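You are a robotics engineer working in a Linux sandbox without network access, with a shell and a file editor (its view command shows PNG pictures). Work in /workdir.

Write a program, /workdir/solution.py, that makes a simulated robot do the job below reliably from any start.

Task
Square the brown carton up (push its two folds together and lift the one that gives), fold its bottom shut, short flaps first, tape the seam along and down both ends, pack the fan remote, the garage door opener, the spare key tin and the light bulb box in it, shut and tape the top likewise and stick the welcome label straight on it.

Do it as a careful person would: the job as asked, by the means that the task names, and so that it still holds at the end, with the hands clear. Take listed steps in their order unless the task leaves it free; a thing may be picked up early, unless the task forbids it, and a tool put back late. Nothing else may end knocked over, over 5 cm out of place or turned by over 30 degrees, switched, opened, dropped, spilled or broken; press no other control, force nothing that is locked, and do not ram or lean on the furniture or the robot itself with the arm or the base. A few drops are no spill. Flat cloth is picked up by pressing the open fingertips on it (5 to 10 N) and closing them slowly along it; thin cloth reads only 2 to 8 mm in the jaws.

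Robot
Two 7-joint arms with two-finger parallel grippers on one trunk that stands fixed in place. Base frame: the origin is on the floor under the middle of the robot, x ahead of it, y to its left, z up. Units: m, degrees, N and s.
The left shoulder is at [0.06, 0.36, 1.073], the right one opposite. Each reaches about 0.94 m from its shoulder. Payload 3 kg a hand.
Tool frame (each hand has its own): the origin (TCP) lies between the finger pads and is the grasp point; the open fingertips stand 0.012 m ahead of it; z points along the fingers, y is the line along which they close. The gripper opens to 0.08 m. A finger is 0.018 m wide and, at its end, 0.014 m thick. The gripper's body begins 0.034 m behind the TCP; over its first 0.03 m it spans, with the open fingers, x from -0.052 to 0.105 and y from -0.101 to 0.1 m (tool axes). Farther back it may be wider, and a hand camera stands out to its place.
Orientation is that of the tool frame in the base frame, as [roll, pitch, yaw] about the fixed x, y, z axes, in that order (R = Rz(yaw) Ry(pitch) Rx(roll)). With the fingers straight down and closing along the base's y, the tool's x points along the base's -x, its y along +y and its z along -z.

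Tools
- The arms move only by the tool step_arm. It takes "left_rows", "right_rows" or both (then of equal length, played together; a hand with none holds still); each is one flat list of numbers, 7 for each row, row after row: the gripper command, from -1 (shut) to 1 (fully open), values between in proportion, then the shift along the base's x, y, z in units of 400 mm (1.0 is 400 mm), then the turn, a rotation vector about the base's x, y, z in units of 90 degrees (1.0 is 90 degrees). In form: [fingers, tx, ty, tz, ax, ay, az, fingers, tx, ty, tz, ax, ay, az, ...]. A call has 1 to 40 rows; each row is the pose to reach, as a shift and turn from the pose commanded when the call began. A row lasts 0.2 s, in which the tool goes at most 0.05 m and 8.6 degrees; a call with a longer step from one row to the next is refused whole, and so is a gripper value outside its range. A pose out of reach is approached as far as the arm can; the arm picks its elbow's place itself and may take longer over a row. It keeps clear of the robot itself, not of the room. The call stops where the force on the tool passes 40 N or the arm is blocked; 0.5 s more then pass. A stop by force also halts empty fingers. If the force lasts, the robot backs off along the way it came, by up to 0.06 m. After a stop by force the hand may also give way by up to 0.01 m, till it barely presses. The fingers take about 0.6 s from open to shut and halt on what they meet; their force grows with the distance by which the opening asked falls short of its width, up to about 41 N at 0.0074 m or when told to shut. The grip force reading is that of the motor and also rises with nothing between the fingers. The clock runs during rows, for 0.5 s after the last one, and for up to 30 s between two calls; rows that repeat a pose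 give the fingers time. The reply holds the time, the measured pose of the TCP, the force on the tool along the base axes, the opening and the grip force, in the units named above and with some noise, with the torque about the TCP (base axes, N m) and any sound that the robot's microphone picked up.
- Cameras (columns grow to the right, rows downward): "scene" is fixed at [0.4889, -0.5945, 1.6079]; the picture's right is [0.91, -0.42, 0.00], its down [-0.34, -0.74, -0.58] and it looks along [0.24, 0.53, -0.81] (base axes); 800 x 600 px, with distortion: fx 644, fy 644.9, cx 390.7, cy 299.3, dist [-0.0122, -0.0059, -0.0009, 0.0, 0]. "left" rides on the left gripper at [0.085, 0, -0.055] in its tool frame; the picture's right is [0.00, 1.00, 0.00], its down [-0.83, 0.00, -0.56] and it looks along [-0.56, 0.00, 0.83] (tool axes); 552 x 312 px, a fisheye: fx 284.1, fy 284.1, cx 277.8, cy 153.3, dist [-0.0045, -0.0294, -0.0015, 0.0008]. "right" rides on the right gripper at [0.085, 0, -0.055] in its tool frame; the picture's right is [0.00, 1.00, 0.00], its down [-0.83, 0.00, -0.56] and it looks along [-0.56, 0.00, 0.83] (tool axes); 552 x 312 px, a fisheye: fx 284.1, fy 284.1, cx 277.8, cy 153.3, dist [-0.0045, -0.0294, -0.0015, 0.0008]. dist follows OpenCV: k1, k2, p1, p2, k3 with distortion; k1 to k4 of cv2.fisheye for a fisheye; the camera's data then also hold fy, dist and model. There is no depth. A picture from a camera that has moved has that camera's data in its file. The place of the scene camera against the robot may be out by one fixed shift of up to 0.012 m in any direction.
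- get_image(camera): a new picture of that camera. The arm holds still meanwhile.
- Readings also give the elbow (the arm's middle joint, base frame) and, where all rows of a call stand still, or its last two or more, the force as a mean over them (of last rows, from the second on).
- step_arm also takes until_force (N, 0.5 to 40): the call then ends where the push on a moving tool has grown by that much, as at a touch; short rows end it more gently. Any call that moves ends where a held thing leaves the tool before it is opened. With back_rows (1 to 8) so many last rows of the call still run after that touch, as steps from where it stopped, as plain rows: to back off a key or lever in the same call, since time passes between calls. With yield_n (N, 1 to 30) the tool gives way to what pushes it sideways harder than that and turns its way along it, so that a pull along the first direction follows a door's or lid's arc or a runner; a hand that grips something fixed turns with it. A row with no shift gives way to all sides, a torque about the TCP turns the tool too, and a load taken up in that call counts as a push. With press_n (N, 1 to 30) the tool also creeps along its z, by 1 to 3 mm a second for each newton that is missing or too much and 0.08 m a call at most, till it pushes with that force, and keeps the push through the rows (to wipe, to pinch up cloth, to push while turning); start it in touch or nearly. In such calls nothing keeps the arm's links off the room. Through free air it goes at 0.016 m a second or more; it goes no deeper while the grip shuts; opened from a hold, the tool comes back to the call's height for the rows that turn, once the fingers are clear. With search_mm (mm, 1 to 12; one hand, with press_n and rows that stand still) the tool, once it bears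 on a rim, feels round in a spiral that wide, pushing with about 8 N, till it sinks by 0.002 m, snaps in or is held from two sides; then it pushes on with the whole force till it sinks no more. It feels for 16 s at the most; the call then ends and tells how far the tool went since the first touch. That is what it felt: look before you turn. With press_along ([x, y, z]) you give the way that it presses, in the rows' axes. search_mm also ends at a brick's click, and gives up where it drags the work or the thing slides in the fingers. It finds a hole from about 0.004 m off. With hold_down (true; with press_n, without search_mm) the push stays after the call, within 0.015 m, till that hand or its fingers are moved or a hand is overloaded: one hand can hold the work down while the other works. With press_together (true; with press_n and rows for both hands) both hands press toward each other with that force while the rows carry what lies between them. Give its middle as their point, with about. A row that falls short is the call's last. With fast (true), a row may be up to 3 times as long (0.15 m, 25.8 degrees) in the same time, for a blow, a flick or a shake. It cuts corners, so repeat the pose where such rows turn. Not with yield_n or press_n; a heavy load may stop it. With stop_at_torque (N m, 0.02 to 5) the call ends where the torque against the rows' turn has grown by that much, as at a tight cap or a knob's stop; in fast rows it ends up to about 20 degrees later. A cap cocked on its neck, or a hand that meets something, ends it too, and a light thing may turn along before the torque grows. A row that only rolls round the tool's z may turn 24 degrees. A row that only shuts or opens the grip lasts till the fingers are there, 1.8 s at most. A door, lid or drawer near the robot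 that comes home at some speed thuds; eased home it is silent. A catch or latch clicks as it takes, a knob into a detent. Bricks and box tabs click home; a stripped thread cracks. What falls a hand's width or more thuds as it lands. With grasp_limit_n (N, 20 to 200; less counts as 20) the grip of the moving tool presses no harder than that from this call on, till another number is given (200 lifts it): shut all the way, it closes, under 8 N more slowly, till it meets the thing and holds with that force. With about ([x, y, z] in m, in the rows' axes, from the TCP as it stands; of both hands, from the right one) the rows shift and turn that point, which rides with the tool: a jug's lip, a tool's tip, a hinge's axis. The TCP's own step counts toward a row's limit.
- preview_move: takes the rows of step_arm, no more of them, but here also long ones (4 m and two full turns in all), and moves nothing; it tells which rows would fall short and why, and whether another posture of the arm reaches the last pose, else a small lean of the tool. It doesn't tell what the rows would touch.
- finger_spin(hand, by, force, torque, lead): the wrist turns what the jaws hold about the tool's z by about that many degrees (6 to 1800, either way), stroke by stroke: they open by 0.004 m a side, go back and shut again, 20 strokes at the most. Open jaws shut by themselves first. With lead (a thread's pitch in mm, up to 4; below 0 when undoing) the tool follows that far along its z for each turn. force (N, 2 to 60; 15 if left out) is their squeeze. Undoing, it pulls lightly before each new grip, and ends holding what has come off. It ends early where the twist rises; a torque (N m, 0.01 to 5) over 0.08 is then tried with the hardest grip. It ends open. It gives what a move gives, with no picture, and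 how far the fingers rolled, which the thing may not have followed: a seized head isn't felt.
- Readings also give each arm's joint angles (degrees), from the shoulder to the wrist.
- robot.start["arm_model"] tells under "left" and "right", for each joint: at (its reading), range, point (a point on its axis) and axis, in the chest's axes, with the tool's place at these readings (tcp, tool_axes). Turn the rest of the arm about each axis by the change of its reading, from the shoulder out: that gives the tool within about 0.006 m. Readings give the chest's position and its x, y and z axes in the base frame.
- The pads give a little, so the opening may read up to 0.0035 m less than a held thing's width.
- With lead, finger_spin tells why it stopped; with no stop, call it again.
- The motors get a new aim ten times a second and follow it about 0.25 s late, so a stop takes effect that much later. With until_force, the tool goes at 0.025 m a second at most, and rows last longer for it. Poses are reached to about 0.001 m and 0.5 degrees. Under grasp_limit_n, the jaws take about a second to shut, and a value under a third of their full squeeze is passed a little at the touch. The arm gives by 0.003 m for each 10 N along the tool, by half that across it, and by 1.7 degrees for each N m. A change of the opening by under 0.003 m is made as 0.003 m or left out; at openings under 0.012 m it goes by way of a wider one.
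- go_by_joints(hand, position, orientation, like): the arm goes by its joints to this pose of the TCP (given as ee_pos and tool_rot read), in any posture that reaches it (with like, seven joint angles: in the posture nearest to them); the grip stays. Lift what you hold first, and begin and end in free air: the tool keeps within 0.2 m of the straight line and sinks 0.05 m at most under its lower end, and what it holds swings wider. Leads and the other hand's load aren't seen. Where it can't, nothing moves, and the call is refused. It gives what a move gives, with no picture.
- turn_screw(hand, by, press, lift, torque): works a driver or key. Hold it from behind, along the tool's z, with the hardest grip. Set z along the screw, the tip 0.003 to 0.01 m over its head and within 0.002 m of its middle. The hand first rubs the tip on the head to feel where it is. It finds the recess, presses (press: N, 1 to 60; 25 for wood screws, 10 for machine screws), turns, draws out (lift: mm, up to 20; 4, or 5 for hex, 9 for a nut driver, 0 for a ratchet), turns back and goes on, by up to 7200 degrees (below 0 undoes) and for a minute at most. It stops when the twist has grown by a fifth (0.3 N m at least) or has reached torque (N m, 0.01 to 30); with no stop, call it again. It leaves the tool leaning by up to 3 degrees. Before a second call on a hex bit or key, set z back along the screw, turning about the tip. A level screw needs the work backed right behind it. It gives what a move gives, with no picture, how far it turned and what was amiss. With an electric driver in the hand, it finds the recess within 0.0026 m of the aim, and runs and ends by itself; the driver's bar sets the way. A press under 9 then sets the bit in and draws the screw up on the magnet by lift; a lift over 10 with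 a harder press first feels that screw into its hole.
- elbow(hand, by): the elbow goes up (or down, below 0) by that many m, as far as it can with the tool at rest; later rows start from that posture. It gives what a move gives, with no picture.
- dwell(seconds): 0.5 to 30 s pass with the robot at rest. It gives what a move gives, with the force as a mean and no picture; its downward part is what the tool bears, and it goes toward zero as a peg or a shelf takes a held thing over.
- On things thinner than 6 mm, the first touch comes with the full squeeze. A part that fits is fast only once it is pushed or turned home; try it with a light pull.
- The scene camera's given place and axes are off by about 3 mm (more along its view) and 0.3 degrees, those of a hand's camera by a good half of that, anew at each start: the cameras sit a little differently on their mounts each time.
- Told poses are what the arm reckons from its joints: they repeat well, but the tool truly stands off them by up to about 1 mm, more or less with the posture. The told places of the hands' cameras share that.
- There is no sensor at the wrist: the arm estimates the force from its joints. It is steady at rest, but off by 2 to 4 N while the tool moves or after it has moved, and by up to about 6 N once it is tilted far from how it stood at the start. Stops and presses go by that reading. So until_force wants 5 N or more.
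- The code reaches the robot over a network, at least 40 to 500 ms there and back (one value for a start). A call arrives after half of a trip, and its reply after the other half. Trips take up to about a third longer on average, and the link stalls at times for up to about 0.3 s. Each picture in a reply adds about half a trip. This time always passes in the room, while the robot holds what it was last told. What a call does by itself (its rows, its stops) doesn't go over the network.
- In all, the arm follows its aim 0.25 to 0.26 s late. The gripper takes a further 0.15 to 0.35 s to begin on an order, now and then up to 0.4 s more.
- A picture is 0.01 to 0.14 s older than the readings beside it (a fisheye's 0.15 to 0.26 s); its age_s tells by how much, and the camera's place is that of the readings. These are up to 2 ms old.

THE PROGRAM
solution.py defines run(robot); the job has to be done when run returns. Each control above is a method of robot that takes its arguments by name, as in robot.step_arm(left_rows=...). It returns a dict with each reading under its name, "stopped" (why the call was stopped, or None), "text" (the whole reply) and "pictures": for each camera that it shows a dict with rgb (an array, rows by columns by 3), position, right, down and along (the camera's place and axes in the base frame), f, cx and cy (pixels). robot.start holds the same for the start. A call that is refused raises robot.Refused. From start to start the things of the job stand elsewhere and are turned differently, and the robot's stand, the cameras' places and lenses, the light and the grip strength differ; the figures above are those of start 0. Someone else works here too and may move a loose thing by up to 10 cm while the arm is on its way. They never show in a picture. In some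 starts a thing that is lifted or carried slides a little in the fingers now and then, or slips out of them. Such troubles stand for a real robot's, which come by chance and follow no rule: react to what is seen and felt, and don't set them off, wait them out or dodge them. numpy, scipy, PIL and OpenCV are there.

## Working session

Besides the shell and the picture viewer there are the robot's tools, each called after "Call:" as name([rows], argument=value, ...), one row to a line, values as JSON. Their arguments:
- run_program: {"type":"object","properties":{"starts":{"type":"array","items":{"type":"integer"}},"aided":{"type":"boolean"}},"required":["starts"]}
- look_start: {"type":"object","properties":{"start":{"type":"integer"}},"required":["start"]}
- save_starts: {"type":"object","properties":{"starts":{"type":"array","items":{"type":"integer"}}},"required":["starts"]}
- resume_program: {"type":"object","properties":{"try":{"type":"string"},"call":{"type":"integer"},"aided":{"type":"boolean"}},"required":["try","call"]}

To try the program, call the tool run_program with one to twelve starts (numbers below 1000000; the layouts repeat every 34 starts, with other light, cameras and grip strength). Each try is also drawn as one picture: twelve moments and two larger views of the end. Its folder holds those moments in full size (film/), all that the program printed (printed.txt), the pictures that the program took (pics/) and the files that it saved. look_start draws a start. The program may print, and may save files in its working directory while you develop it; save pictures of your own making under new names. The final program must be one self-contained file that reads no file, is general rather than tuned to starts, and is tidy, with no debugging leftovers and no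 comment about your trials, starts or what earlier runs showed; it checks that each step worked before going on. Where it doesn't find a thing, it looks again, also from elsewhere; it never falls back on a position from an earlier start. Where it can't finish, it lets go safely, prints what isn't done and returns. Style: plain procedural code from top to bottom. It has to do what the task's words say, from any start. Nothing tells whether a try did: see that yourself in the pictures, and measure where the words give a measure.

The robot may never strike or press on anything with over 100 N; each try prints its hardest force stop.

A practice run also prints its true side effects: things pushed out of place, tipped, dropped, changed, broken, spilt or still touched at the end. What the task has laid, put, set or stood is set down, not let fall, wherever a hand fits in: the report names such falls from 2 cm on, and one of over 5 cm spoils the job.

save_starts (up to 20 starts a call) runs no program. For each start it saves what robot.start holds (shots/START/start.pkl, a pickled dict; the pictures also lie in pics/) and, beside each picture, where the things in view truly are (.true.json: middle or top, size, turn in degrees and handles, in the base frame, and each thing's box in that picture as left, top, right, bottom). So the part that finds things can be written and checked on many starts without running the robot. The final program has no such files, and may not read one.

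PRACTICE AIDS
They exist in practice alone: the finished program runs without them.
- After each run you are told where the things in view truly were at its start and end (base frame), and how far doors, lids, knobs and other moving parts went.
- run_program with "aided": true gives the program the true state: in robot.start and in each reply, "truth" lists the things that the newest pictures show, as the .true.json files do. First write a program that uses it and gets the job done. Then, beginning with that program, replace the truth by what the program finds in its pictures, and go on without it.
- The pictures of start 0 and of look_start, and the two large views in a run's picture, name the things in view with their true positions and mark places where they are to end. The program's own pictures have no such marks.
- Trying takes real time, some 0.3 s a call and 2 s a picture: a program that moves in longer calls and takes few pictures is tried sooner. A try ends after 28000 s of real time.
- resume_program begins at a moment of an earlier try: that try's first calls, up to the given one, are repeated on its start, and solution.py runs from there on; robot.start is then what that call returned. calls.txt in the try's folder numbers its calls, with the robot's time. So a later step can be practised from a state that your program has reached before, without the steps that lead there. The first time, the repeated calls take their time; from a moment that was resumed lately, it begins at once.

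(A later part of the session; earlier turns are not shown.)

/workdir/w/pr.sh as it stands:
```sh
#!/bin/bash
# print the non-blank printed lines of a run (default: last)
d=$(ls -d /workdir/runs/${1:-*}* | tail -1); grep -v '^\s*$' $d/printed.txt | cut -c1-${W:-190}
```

```bash
cd /workdir/w
for s in 53 126 117; do ./pr.sh 084_start$s | sed -n '/===== 2/,/===== 3/p' | grep -vE 'pic|^  q' | head -24 | grep -vE '^push' | cut -c1-260 | head -12; echo; done; ./pr.sh 084_start106 | grep -E '^(feel|run|shut|  +HEARD|  +GUN)' | head -22 | cut -c1-150
```

```text
===== 2 squaring the carton up t72 call 37
   locate flat carton sure 0.96 [ 0.6431 -0.2146] -82.3 
   locate flat carton sure 0.94 [ 0.602  -0.3808] -92.0 
gave True t122 |l [0.61, -0.177, 0.754] F[0.7, 6.4, 1.0] w0.0399 |r [0.598, -0.493, 0.862] F[-0.3, -3.7, 3.2] w0.08
100 t129 |l [0.614, -0.122, 0.753] F[0.8, 12.5, -0.4] w0.0399 |r [0.604, -0.342, 0.917] F[0.6, -13.4, 5.9] w0.08
   STOP stopped in row 6 (right hand): the force on the tool passed its limit at 40 N (the readings are from after the stop); the commanded pose is now the me
Letting go, as a move of the right hand ended early (stopped in row 6 (right hand): the force on the tool passed its limit at 40 N (the readings are from after the stop); the commanded pose 
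FAILED Failed('a move of the right hand ended early (stopped in row 6 (right hand): the force on the tool passed its limit at 40 N (the readings are from after the stop); the commanded pose 
 t130 |l [0.612, -0.126, 0.754] F[-0.4, -1.1, 0.1] w0.0399 |r [0.604, -0.339, 0.921] F[0.3, -0.7, 3.3] w0.0798
   locate flat carton sure 0.45 [ 0.608  -0.3769] -90.1 err [ 4.1 -2.1] 2.9
   locate flat carton sure 0.08 [0.6596 0.3366] -166.4 err [ 55.8 711.5] -73.4
   locate flat carton sure 0.55 [ 0.5987 -0.3752] -93.2 err [-5.1 -0.3] -0.2

===== 2 squaring the carton up t67 call 37
   locate flat carton sure 0.87 [ 0.6667 -0.2379] 177.3 err [1.7 1.9] -0.7
   locate flat carton sure 0.95 [ 0.6134 -0.3809] -97.2 err [ 1.1 -0.5] -0.2
   locate flat carton sure 0.93 [ 0.599  -0.3809] -90.2 err [-1.   0.1] -0.2
gave True t132 |l [0.6, -0.177, 0.755] F[0.9, 10.1, 2.1] w0.04 |r [0.6, -0.495, 0.862] F[-0.7, -7.3, 4.0] w0.08
100 t139 |l [0.602, -0.122, 0.754] F[-1.5, 15.7, -1.1] w0.04 |r [0.6, -0.342, 0.916] F[1.3, -16.3, 4.3] w0.08
   STOP stopped in row 6 (right hand): the force on the tool passed its limit at 40 N (the readings are from after the stop); the commanded pose is now the me
Letting go, as a move of the right hand ended early (stopped in row 6 (right hand): the force on the tool passed its limit at 40 N (the readings are from after the stop); the commanded pose 
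FAILED Failed('a move of the right hand ended early (stopped in row 6 (right hand): the force on the tool passed its limit at 40 N (the readings are from after the stop); the commanded pose 
 t141 |l [0.601, -0.126, 0.755] F[1.2, 1.6, 1.2] w0.04 |r [0.599, -0.337, 0.922] F[-0.5, 0.4, 3.3] w0.0797
   locate flat carton sure 0.42 [ 0.605 -0.369] -88.4 err [7.4 1. ] 2.6
   locate flat carton sure 0.18 [0.867  0.3339] 179.4 err [269.4 703.9] -89.6

===== 2 squaring the carton up t76 call 39
   locate flat carton sure 0.94 [ 0.6597 -0.1929] -98.1 
   locate flat carton sure 0.79 [ 0.6001 -0.3799] -90.2 
gave True t124 |l [0.601, -0.176, 0.754] F[1.7, 8.1, -2.3] w0.04 |r [0.6, -0.493, 0.862] F[-1.2, -7.0, 0.4] w0.0801
100 t131 |l [0.604, -0.121, 0.754] F[2.3, 15.6, -3.3] w0.04 |r [0.601, -0.342, 0.916] F[-0.4, -15.8, 3.3] w0.0801
133 t139 |l [0.602, 0.05, 1.04] F[2.4, -0.1, -0.7] w0.04 |r [0.601, -0.259, 0.88] F[-1.5, 0.0, 1.8] w0.0801
===== 3 shutting and taping the bottom t153 call 68

   GUN taken centre [-1.  -1.5 13. ] handle [ -5.  -1. -13.] ff 22.5 M [-0.3, 0.15, -0.12]  bbf=0 btf=0 bw=178 fbf=0 ftf=0 lw=2 rbf=-0 rtf=-0 rw=2
   GUN put centre [ 0.  -0.5 14. ] handle [ -4.  -1. -14.] ff 21.9 M [-0.01, -0.15, -0.04] 
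shut t344 |l [0.556, -0.251, 0.938] F[2.0, -0.4, 19.7] w0.0275
   GUN taken centre [ 0.  -0.5 13. ] handle [ -6.  -0. -16.] ff 22.5 M [-0.14, 0.03, -0.04]  bbf=90.3 bw=89.5 fbf=90.3 lbf=90.6 ltf=0.4 lw=90.5 rbf=90
   GUN poised centre [-2.  -0.5 13. ] handle [ -6.  -0. -17.] ff 22.4 M [-0.31, 0.2, 0.25]  bbf=90.3 bw=89.5 fbf=90.3 lbf=90.6 ltf=0.4 lw=90.5 rbf=90.
feel -0.0004 t370 |l [0.556, -0.251, 0.938] F[1.8, -0.8, 19.8] w0.0275 |r [0.772, -0.215, 1.059] F[3.0, 1.8, -4.1] w0.0221
run t373 |r [0.767, -0.215, 1.102] F[4.3, 1.7, -4.8] w0.0221
run t376 |r [0.742, -0.219, 1.127] F[2.8, 1.9, -3.5] w0.0221
   HEARD t380 heard: rip
feel 0.0015 t380 |l [0.556, -0.251, 0.938] F[2.1, -1.6, 19.5] w0.0275 |r [0.741, -0.219, 1.12] F[3.0, 0.7, 3.9] w0.0221
   HEARD t382 heard: rip
run t382 |r [0.707, -0.224, 1.12] F[4.3, 0.7, 7.4] w0.0221
   HEARD t400 heard: rip, rip, rip, rip, rip
run t400 |r [0.481, -0.263, 1.118] F[4.4, 2.3, 6.1] w0.0221
run t412 |r [0.325, -0.287, 0.996] F[1.7, 1.6, -4.4] w0.0221
   HEARD t416 heard: rip
feel -0.0045 t416 |l [0.576, -0.177, 0.938] F[-2.8, -0.5, 24.7] w0.0394 |r [0.334, -0.285, 0.996] F[-5.0, 0.0, -4.5] w0.0231
   HEARD t419 heard: rip
run t419 |r [0.339, -0.286, 0.965] F[-2.2, 0.8, -2.4] w0.0238
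run t422 |r [0.372, -0.281, 1.008] F[1.6, 1.8, -4.3] w0.0238
run t425 |r [0.393, -0.277, 1.024] F[0.3, -0.3, -4.7] w0.0238
   HEARD t427 heard: snap
```

```bash
cd /workdir; ls; ls w; wc -l w/p*.py
```

```text
pics
runs
shots
solution.py
start0
w
b.png
dev.py
dw.py
e1.py
e2.py
e3.py
e_flip.py
e_full.py
e_long.py
e_prep.py
e_short.py
e_short2.py
ed.py
geo.py
k1.py
k2.py
k3.py
k4.py
k5.py
k6.py
k7.py
k8.py
kin.py
lib0.py
lib1.py
lib2.py
m0.png
m1.png
m2.png
mk.sh
mont.py
off.py
old_dw.txt
old_p3.txt
old_p3b.txt
old_p4.txt
old_p4b.txt
old_p5.txt
old_p6b.txt
p1_base.py
p2_vision.py
p3_carton.py
p4_pack.py
p5_label.py
p6_run.py
pr.sh
pv.py
s1.py
s2.py
s3.py
s4.py
s5.py
s6.py
s7.py
sum.sh
t.png
v.sh
  247 w/p1_base.py
  274 w/p2_vision.py
  647 w/p3_carton.py
  194 w/p4_pack.py
   71 w/p5_label.py
   45 w/p6_run.py
   16 w/pv.py
 1494 total
```

```bash
cd /workdir/w; cat p1_base.py
```

```text
"""Square, tape, pack, shut and label a carton with two arms."""
import itertools
import math
from collections import namedtuple
from types import SimpleNamespace

import cv2
import numpy as np
from scipy.linalg import block_diag
from scipy.optimize import least_squares
from scipy.spatial.transform import Rotation

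# ---------------------------------------------------------------- geometry

X, Y, UP = np.eye(3)
HANDS = ("left", "right")
TABLE = 0.74
TIP = 0.012                     # fingertips ahead of the TCP

S = SimpleNamespace()           # the robot, its last reading and what is known of the scene


class Failed(Exception):
    """A step could not be done."""


def need(condition, trouble):
    if not condition:
        raise Failed(trouble)


def vec(*v):
    return np.array(v, float)


def unit(v):
    return np.asarray(v, float) / np.linalg.norm(v)


def sin(degrees):
    return np.sin(np.radians(degrees))


def cos(degrees):
    return np.cos(np.radians(degrees))


def wrap(degrees, period=360):
    return (degrees + period / 2) % period - period / 2


def rot(axis, degrees):
    return Rotation.from_rotvec(unit(axis) * math.radians(degrees)).as_matrix()


def angle_between(R1, R2):
    return math.degrees(Rotation.from_matrix(R1 @ R2.T).magnitude())


def heading(yaw):
    return vec(cos(yaw), sin(yaw), 0)


def yaw_of(v):
    return math.degrees(math.atan2(v[1], v[0]))


def left_of(v):
    return np.cross(UP, v)


def at_height(p, z):
    return vec(p[0], p[1], z)


def frame(z, x):
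    """Tool orientation with the fingers along z and the camera toward x."""
    z = unit(z)
    x = unit(x - z * (x @ z))
    return np.column_stack([x, np.cross(z, x), z])


def lean(toward, degrees):
    """Straight down, swung by so many degrees toward a level direction."""
    return -UP * cos(degrees) + toward * sin(degrees)


DOWN = frame(-UP, -X)


# ---------------------------------------------------------------- motion

def pose(hand):
    R = Rotation.from_euler("xyz", S.reading[hand + "_tool_rot"], degrees=True).as_matrix()
    return vec(*S.reading[hand + "_ee_pos"]), R


def force(hand):
    return vec(*S.reading[hand + "_force"])


def width(hand):
    return S.reading[hand + "_grip_width"]


def note(reading):
    S.reading = reading
    S.heard += " ".join(line for line in reading["text"].splitlines() if line.startswith("heard"))


def rows_through(ways, step, turn):
    """Cut the hands' waypoints (place, orientation, opening; None keeps it) into rows played together."""
    rows = {hand: [] for hand in ways}
    last = {hand: (*S.aim[hand], S.opening[hand]) for hand in ways}
    for i in range(max(len(way) for way in ways.values())):
        legs, count = {}, 1
        for hand, way in ways.items():
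            given = (*way[min(i, len(way) - 1)], None, None)
            p, R, opening = (old if new is None else new for old, new in zip(last[hand], given))
            shift, swing = p - last[hand][0], Rotation.from_matrix(R @ last[hand][1].T).as_rotvec()
            legs[hand] = shift, swing, opening
            count = max(count, np.linalg.norm(shift) / step, math.degrees(np.linalg.norm(swing)) / turn)
        count = math.ceil(count - 1e-6)
        for hand, (shift, swing, opening) in legs.items():
            p, R, _ = last[hand]
            rows[hand] += [(p + shift * k / count, Rotation.from_rotvec(swing * k / count).as_matrix() @ R, opening)
                           for k in range(1, count + 1)]
            last[hand] = rows[hand][-1]
    return rows


def move(left=None, right=None, step=0.04, turn=8.0, hold=0, touch=(), may_stop=False, **options):
    """Take the hands through their waypoints. A stop or falling short fails, or with may_stop gives False.

    The hands named in touch end pressing on something, so their aim stays beyond where they stand.
    """
    ways = {hand: way for hand, way in zip(HANDS, (left, right)) if way}
    rows = {hand: r + r[-1:] * hold for hand, r in rows_through(ways, step, turn).items()}
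    first, total = 0, len(next(iter(rows.values())))
    while first < total:
        end = min(total, first + 40)
        for hand in ways:
            end = next((k for k in range(first, end) if angle_between(rows[hand][k][1], S.aim[hand][1]) > 165), end)
        for hand in ways:
            p0, R0 = S.aim[hand]
            options[hand + "_rows"] = [
                float(v) for p, R, opening in rows[hand][first:end]
                for v in (min(1, opening / 0.04 - 1), *(p - p0) / 0.4,
                          *Rotation.from_matrix(R @ R0.T).as_rotvec() / (math.pi / 2))]
        note(S.robot.step_arm(**options))
        arrived = not S.reading["stopped"]
        for hand in ways:
            p, R, S.opening[hand] = rows[hand][end - 1]
            here = pose(hand)
            if "press_n" in options:
                p = here[0]
            if np.linalg.norm(here[0] - p) > 0.025 or angle_between(here[1], R) > 7:
                arrived = False
            S.aim[hand] = (p, R) if arrived and hand in touch else here
        for hand in [hand for hand in S.taken if width(hand) < 0.012]:
            raise Failed(f"the {S.taken.pop(hand)[0]} has slipped out of the fingers")
        if not arrived:
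            need(may_stop, f"a move of the {' and the '.join(ways)} hand ended early ({S.reading['stopped'] or 'out of reach'})")
            return False
        first = end
    return True


def go(hand, *waypoints, touch=False, **options):
    return move(**{hand: waypoints}, touch=(hand,) if touch else (), **options)


def shift(hand, by, **options):
    return go(hand, (S.aim[hand][0] + by,), **options)


def jaws(hand, opening, **options):
    return go(hand, (None, None, opening), **options)


def swing(hand, p, R, like):
    """Go by the joints into the posture nearest to like, or else straight."""
    yaw = yaw_of(R[:, 0])
    M = rot(UP, -yaw) @ R
    angles = [yaw_of((M[1, 1], -M[1, 2])), yaw_of((M[0, 0], -M[2, 0])), yaw]
    try:
        note(S.robot.go_by_joints(hand=hand, position=p.tolist(), orientation=angles, like=[float(q) for q in like]))
        S.aim[hand] = pose(hand)
    except S.robot.Refused:
        go(hand, (p, R), may_stop=True)


def wait(seconds):
    note(S.robot.dwell(seconds=seconds))


def begin(robot):
    S.robot, S.heard, S.taken = robot, "", {}
    note(robot.start)
    S.aim = {hand: pose(hand) for hand in HANDS}
    S.opening = {hand: width(hand) for hand in HANDS}


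# ---------------------------------------------------------------- cameras

CAMERA_PLACE = vec(0.085, 0, -0.055)
CAMERA_AXES = np.column_stack([Y, unit([-0.827, 0, -0.562]), unit([-0.562, 0, 0.827])])


def viewpoint(eye, target, up):
    """Tool pose that puts the hand's camera at eye, looking at target, the picture's top toward up."""
    along = unit(target - eye)
    down = unit(along * (up @ along) - up)
    R = np.column_stack([np.cross(down, along), down, along]) @ CAMERA_AXES.T
    return eye - R @ CAMERA_PLACE, R


def picture(camera):
    return S.robot.get_image(camera=camera)["pictures"][camera]


def remounted(view, offset):
    """A view with its camera shifted (mm) and turned (degrees) along and about its own axes."""
    axes = np.column_stack([view["right"], view["down"], view["along"]])
    right, down, along = (axes @ Rotation.from_rotvec(offset[3:], degrees=True).as_matrix()).T
    return {**view, "position": view["position"] + axes @ offset[:3] / 1000, "right": right, "down": down, "along": along}


def project(view, points):
    """Pixels of points in the base frame; far outside the picture where the camera can't see them."""
    d = np.asarray(points, float) - view["position"]
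    x, y, z = d @ view["right"], d @ view["down"], d @ view["along"]
    k = view["dist"]
    if view["model"] == "fisheye":
        r = np.maximum(np.hypot(x, y), 1e-9)
        t = np.arctan2(r, z)
        scale = t * np.polyval([*k[::-1], 1], t * t) / r
        u, v, unseen = x * scale, y * scale, t > 1.15
    else:
        a, b = x / np.maximum(z, 1e-6), y / np.maximum(z, 1e-6)
        r2 = np.minimum(a * a + b * b, 1.2)
        scale = np.polyval([k[4], k[1], k[0], 1], r2)
        u = a * scale + 2 * k[2] * a * b + k[3] * (r2 + 2 * a * a)
        v = b * scale + 2 * k[3] * a * b + k[2] * (r2 + 2 * b * b)
        unseen = r2 >= 1.2
    pixels = np.stack([view["cx"] + view["f"] * u, view["cy"] + view["fy"] * v], -1) - 0.5
    return np.where(np.asarray(unseen)[..., None], -1000.0, pixels)
```

```bash
cd /workdir/w; cat p2_vision.py
```

```text
# ---------------------------------------------------------------- colours

# Ranges of log brightness, log red/green and log green/blue, all relative to the table's grey.
TINTS = {
    "grey": ((-0.55, 1.5), (-0.11, 0.11), (-0.12, 0.14)),
    "black": ((-4.0, -0.62), (-0.35, 0.14), (-0.45, 0.14)),
    "slate": ((-0.6, 0.6), (-0.2, -0.02), (-0.3, -0.05)),
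    "blue": ((-1.2, 0.3), (-1.2, -0.12), (-1.2, -0.24)),
    "card": ((-2.0, 0.4), (0.105, 0.33), (0.19, 0.55)),
    "tape": ((-1.4, 0.4), (0.24, 0.62), (0.5, 1.1)),
    "red": ((-1.2, 0.5), (0.55, 3.0), (-0.35, 0.35)),
    "yellow": ((-0.8, 0.8), (-0.02, 0.33), (0.55, 3.0)),
}


def grid(*axes):
    return np.stack(np.meshgrid(*axes, indexing="ij"), -1)


def read(view, image, points):
    """An image's values where a view shows these points (rows by columns of them); NaN where it doesn't."""
    pixels = project(view, points).astype(np.float32)
    return cv2.remap(image, pixels[..., 0], pixels[..., 1], cv2.INTER_LINEAR, borderValue=(np.nan,) * 3)


def develop(view):
    """Add to a picture its colours relative to the table, and how well each pixel has each tint."""
    rgb = cv2.GaussianBlur(view["rgb"].astype(np.float32), (0, 0), 0.7) + 3
    if view["model"] == "fisheye":
        row, column = (np.indices(rgb.shape[:2]) - vec(view["cy"], view["cx"])[:, None, None]) / view["f"]
        fingers = (row > 0.22 + np.maximum(0, abs(column) - 0.48) * 0.7) & (abs(column) > 0.27 + np.maximum(0, row - 0.45))
        rgb[fingers | (np.hypot(row, column) > 0.97)] = np.nan
    table = np.log(read(view, rgb, grid(np.arange(0.5, 0.85, 0.008), np.arange(-0.9, 0.25, 0.008), [TABLE])[:, :, 0]))
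    logs = np.log(rgb) - np.median(table[(np.ptp(table, axis=-1) < 0.22) & (table.max(-1) > math.log(60))], 0)
    plain = ((np.ptp(logs, axis=-1) < 0.15) & (logs.max(-1) > -0.4)).astype(np.float32)[..., None]
    light = cv2.GaussianBlur(np.dstack([np.nan_to_num(logs) * plain, plain]), (0, 0), 25)
    logs -= light[..., :3] / (light[..., 3:] + 0.05)
    view["colour"] = np.exp(logs)
    r, g, b = logs.transpose(2, 0, 1)
    view["bright"] = np.clip(g, -0.2, 0.4)
    for name, ranges in TINTS.items():
        view[name] = np.min([np.clip(np.minimum(value - low, high - value) / soft + 0.5, 0, 1) for value, (low, high), soft
                             in zip((np.maximum(np.maximum(r, g), b), r - g, g - b), ranges, (0.12, 0.04, 0.05))], 0)
    return view


def tinted(view, tints):
    return np.max([view[tint] for tint in tints.split()], 0)


# ---------------------------------------------------------------- matching shapes

def match(view, looks, near, radius):
    """The likeliest few places of a thing, from above: each as its score, x, y and yaw."""
    def square(centre, half):
        span = np.arange(-half, half + 1) * looks.cell
        return grid(centre[0] + span, centre[1] + span, [looks.height])[:, :, 0]

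    half = math.ceil(looks.extent / looks.cell)
    kernel, places = square((0, 0), half), square(near, half + round(radius / looks.cell))
    maps = [np.nan_to_num(read(view, tinted(view, tints), places)) for tints, _, _ in looks.patches]
    peaks, distinct = [], []
    for yaw in range(0, 360, 6):
        masks = [test(kernel @ heading(yaw), kernel @ heading(yaw + 90)).astype(np.float32) for _, _, test in looks.patches]
        score = sum(cv2.matchTemplate(tint, mask * weight / mask.sum(), cv2.TM_CCORR)
                    for tint, mask, (_, weight, _) in zip(maps, masks, looks.patches))
        i, j = np.unravel_index(score.argmax(), score.shape)
        peaks.append((score[i, j], *places[i + half, j + half, :2], yaw))
    for peak in sorted(peaks, reverse=True):
        if all(abs(wrap(peak[3] - other[3], 180)) > 15 or math.dist(peak[1:3], other[1:3]) > 0.015 for other in distinct):
            distinct.append(peak)
    return distinct[:4]


def oblong(length, breadth, along=0.0, across=0.0):
    return lambda u, v: (abs(u - along) < length / 2) & (abs(v - across) < breadth / 2)


def border(length, breadth, gap, thickness):
    return without(*(oblong(length + 2 * d, breadth + 2 * d) for d in (gap + thickness, gap)))


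def dots(radius, alongs, across=0.0):
    return lambda u, v: np.min([np.hypot(u - along, v - across) for along in alongs], 0) < radius


def without(whole, part):
    return lambda u, v: whole(u, v) & ~part(u, v)


def outline(parts):
    """Points on the outline of convex plane parts, as blends of all their corners, and its outward normals there."""
    corners = np.vstack(parts).astype(np.float32)
    starts = np.cumsum([0, *map(len, parts)])
    hulls = [a + cv2.convexHull(corners[a:b], returnPoints=False)[:, 0] for a, b in zip(starts, starts[1:])]
    blends, normals = [], []
    for hull in hulls:
        ring = np.append(hull, hull[0])
        way = np.cumsum([0, *np.linalg.norm(np.diff(corners[ring], axis=0), axis=1)])
        count = max(12, round(way[-1] / 3))
        for k in np.interp((np.arange(count) + 0.5) / count * way[-1], way, range(len(ring))):
            (i, j), share = ring[int(k):int(k) + 2], k % 1
            side = corners[j] - corners[i]
            normal = unit(side)[::-1] * (1, -1)
            outside = (corners[i] + side * share + normal * 2).tolist()
            if all(cv2.pointPolygonTest(corners[other], outside, False) < 0 for other in hulls):
                blends.append(np.bincount((i, j), (1 - share, share), len(corners)))
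                normals.append(normal)
    return np.array(blends), np.array(normals)


def edges(view, tints, lines, offsets):
    """The offset at which each line across an outline leaves the tints (or NaN), and whether the line is in view."""
    profile = read(view, tinted(view, tints), lines)
    steps = np.nan_to_num(cv2.filter2D(profile, -1, np.float32([[1] * 6 + [0] + [-1] * 6]) / 6))[:, 6:-6]
    nearest = (steps * (1 - 0.3 * abs(offsets[6:-6]) / offsets[-7])).argmax(1)
    window = nearest[:, None] + np.arange(2, 11)
    slope = np.take_along_axis((np.gradient(read(view, view["colour"], lines), axis=1) ** 2).sum(-1), window, 1) ** 2 + 1e-12
    edge = (slope * offsets[window]).sum(1) / slope.sum(1)
    return np.where(steps.max(1) > 0.45, edge, np.nan), np.isfinite(profile).all(1)


def fit_outline(view, tints, shape, guess, reaches=(8, 4, 3)):
    """Adjust a shape's parameters till its outline follows the edge of the tints in a view.

    shape gives the corners of its convex parts; reaches are the ranges, in pixels, of the searches for the edge.
    Returns the parameters and the share of the outline that lies on an edge.
    """
    values = vec(*guess)
    axes = frame(np.vstack(shape(*values)).mean(0) - view["position"], view["right"]) / (view["f"], view["f"], 1)

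    def seen(parameters):
        rays = [(part - view["position"]) @ np.linalg.inv(axes).T for part in shape(*parameters)]
        return [ray[:, :2] / np.maximum(ray[:, 2:], 0.03) for ray in rays]

    for reach in reaches:
        corners, (blends, normals) = np.vstack(seen(values)), outline(seen(values))
        offsets = np.arange(-reach - 3, reach + 3.1, 0.5)
        lines = (blends @ corners)[:, None] + normals[:, None] * offsets[:, None]
        edge, in_view = edges(view, tints, view["position"] + lines @ axes.T[:2] + axes[:, 2], offsets)
        found = np.isfinite(edge)
        if found.sum() < 12:
            return values, 0.0
        moves = np.stack([np.vstack(seen(values + step)) - corners for step in np.eye(len(values)) * 1e-4], -1) / 1e-4
        effect = np.einsum("si,sc,cip->sp", normals[found], blends[found], moves, optimize=True)
        effect = np.column_stack([effect, np.ones(len(effect))])        # the last unknown is how far blur swells the outline
        damping, misses = block_diag(0.02 * np.einsum("cip,ciq->pq", moves, moves), 0.05 * len(effect)), edge[found]
        for scale in np.geomspace(reach, reach / 4, 8):
            weighted = effect.T / (1 + (misses / scale) ** 2)
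            change = np.linalg.solve(weighted @ effect + damping, weighted @ edge[found])
            misses = edge[found] - effect @ change
        values = values + change[:-1]
    return values, (abs(misses) < 1.6).sum() / max(in_view.sum(), 0.7 * len(in_view))


def placed(x, y, yaw, *parts):
    return [vec(x, y, 0) + np.reshape(part, (-1, 3)) @ rot(UP, yaw).T for part in parts]


def cuboid(length, breadth, low, high, along=0.0, across=0.0):
    return grid((along - length / 2, along + length / 2), (across - breadth / 2, across + breadth / 2), (low, high))


def disc(radius, height, along, across):
    return [vec(along, across, height) + heading(yaw) * radius for yaw in range(0, 360, 15)]


# ---------------------------------------------------------------- things on the table

FLAT, GUN, LABEL = "flat carton", "tape gun", "welcome label"
TIN, OPENER, REMOTE, BULB = "spare key tin", "garage door opener", "fan remote", "light bulb box"
SIZES = {TIN: vec(0.080, 0.050, 0.024), OPENER: vec(0.070, 0.045, 0.020),
         REMOTE: vec(0.105, 0.040, 0.020), BULB: vec(0.085, 0.038, 0.038)}
LABEL_HEIGHT, LABEL_LENGTH, LABEL_BREADTH = 0.815, 0.114, 0.076


REMOTE_BUTTONS, OPENER_BUTTONS = (-0.018, 0.002, 0.022, 0.042), (-0.015, 0.015)

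# To find a thing: patches (tints, weight, region) at a height, within an extent, on cells of some size.
# To place it exactly: parts whose outline is the edge of some tints.
Looks = namedtuple("Looks", "patches height extent cell tints parts")
LOOKS = {
    TIN: Looks([("red", 0.6, border(0.066, 0.034, 0, 0.007)), ("grey", 0.5, oblong(0.06, 0.028)),
                ("red", -0.5, oblong(0.06, 0.028))], 0.764, 0.05, 0.003,
               "grey", [cuboid(0.064, 0.03, 0.764, 0.764)]),
    OPENER: Looks([("black", 0.7, without(oblong(0.068, 0.043), dots(0.014, OPENER_BUTTONS))),
                   ("black", -0.5, border(0.07, 0.045, 0.006, 0.012)), ("black", -0.7, dots(0.008, OPENER_BUTTONS)),
                   ("grey", 0.3, dots(0.008, OPENER_BUTTONS))], 0.76, 0.07, 0.003,
                  "grey slate", [disc(0.011, 0.761, along, 0) for along in OPENER_BUTTONS]),
    REMOTE: Looks([("slate", 1.0, dots(0.004, REMOTE_BUTTONS, 0.003)),
                   ("slate black", -1.0, without(oblong(0.1, 0.036), dots(0.008, REMOTE_BUTTONS, 0.003))),
                   ("bright", 0.5, oblong(0.1, 0.036)), ("bright", -0.5, border(0.105, 0.04, 0, 0.008))], 0.761, 0.068, 0.002,
                  "slate", [disc(0.0057, 0.761, along, 0.003) for along in REMOTE_BUTTONS]),
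    BULB: Looks([("yellow", 1.15, oblong(0.085, 0.04)), ("yellow", -0.7, border(0.085, 0.04, 0.008, 0.012))], 0.762, 0.075, 0.003,
                "yellow", [cuboid(0.085, 0.038, TABLE, 0.778)]),
    LABEL: Looks([("grey", 0.4, oblong(0.096, 0.076, -0.009)), ("blue", 0.5, oblong(0.016, 0.07, 0.048)),
                  ("black slate card tape", 0.4, without(oblong(0.1, 0.112, 0.028), oblong(0.116, 0.082)))], 0.816, 0.1, 0.003,
                 "grey", [cuboid(0.096, LABEL_BREADTH, 0.816, 0.816, -0.0095)]),
    GUN: Looks([("red", 0.5, oblong(0.13, 0.02, -0.087, -0.0175)), ("red", 0.5, dots(0.03, [0.038], 0.0095))], 0.785, 0.16, 0.004,
               "red", [cuboid(0.13, 0.021, 0.754, 0.784, -0.088, -0.0175), disc(0.037, 0.795, 0.036, 0.0095)]),
    FLAT: Looks([("card", 1.0, oblong(0.38, 0.26)), ("card", -1.0, border(0.38, 0.26, 0.005, 0.02))], 0.75, 0.27, 0.006,
                "card", [cuboid(0.375, 0.263, 0.743, 0.751)]),
}


def locate(view, name, near, radius, raised=0.0):
    """A thing's middle and direction, if a view shows it within a radius of a place and raised so far off the table."""
    looks, finds = LOOKS[name], []
    view = {**view, "position": view["position"] - UP * raised}
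    for score, *place in match(view, looks, near, radius):
        (x, y, yaw), quality = fit_outline(view, looks.tints, lambda *at: placed(*at, *looks.parts), place, (5, 3, 3))
        finds.append((score * min(1, quality / 0.8), vec(x, y, 0), heading(yaw)))
    sure, centre, along = max(finds, key=lambda find: find[0])
    dbg('   locate', name, 'sure %.2f' % sure, centre[:2], round(yaw_of(along), 1), err(name, centre, along))
    if sure < 0.6:
        return None
    if name == FLAT:
        slots = [centre - along * 0.03 * way + left_of(along) * np.r_[-0.12:-0.06:0.005, 0.06:0.12:0.005][:, None] for way in (1, -1)]
        darkness = [np.nanmean(read(view, view["colour"], slot[:, None] + along * np.arange(-0.008, 0.009, 0.001)[:, None] + UP * 0.751).min(1))
                    for slot in slots]
        along = along if darkness[0] < darkness[1] else -along
    return centre, along


def share(views, tints, points):
    """How much of these points have the tints, in the view that shows it best."""
    return max(np.nan_to_num(read(view, tinted(view, tints), np.reshape(points, (1, -1, 3)))).mean() for view in views)


# ---------------------------------------------------------------- the carton once it is opened

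HALF_LENGTH, HALF_WIDTH = 0.11375, 0.0835
FLAP = 0.082
BOTTOM_RIM, TOP_RIM = 0.922, 0.843      # height of the long flaps' creases, with that face up


# How far the left and the right long flap are bent at each stage of shutting a face.
STAGES = {"open": (0, 0), "short flaps in": (0, 0), "half creased": (40, 0), "creased": (40, 40), "shut": (90, 90)}


def box_shape(rim, stage):
    """The standing carton by its place and skew, with its flaps as they are at a stage of shutting it."""
    parts = [cuboid(2 * HALF_LENGTH, 2 * HALF_WIDTH - 0.01, TABLE, rim), cuboid(2 * HALF_LENGTH - 0.01, 2 * HALF_WIDTH, TABLE, rim)]
    for side, fold in zip((1, -1), STAGES[stage]):
        parts.append(cuboid(0.216, 0.0035, 0, FLAP) @ rot(X, side * fold).T + (0, side * 0.0815, rim))
        if stage == "open":
            parts.append(cuboid(0.0035, 0.152, rim, rim + FLAP - 0.003, side * 0.112))
    parts[:2] = [np.vstack(parts[:2])]
    return lambda x, y, yaw, skew: placed(x, y, yaw, *(part + part[..., 1:2] * X * sin(skew) for part in parts))


def tube_shape(x, y, yaw, skew):
    """The opened carton lying on its side, by the middle of the wall that it lies on and the lean of the others."""
    tube = cuboid(2 * HALF_LENGTH, 0.263, 0, 2 * HALF_WIDTH)
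    return placed(x, y, yaw, tube * (1, 1, cos(skew)) + tube[..., 2:] * X * sin(skew) + UP * TABLE)


def upended_shape(x, y, yaw, skew):
    """The carton with its bottom shut, standing on one end."""
    box = cuboid(0.184, 2 * HALF_WIDTH, TABLE, TABLE + 2 * HALF_LENGTH)
    return placed(x, y, yaw, box + box[..., 1:2] * UP * sin(skew))


def locate_carton(views, shapes, centre, along):
    """Which of the shapes the carton has, with its middle, direction and skew; the search spreads out from a guess."""
    for dx, dy in sorted(itertools.product((0, -0.055, 0.055, -0.11, 0.11), repeat=2), key=np.linalg.norm):
        guess, finds = (centre[0] + dx, centre[1] + dy, yaw_of(along), 0), []
        for number, shape in enumerate(shapes):
            best = max((fit_outline(view, "card tape", shape, guess, (24, 16, 10, 5)) for view in views), key=lambda fit: fit[1])[0]
            values, qualities = map(np.array, zip(*(fit_outline(view, "card tape", shape, best) for view in views)))
            finds.append((qualities.mean() * (np.ptp(values[:, :2], axis=0).max() < 0.02), number, *values.mean(0)))
        quality, number, x, y, yaw, skew = max(finds); dbg('   carton', np.round([find[0] for find in finds], 2))
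        if quality > 0.68:
            return number, vec(x, y, 0), heading(yaw), skew
```

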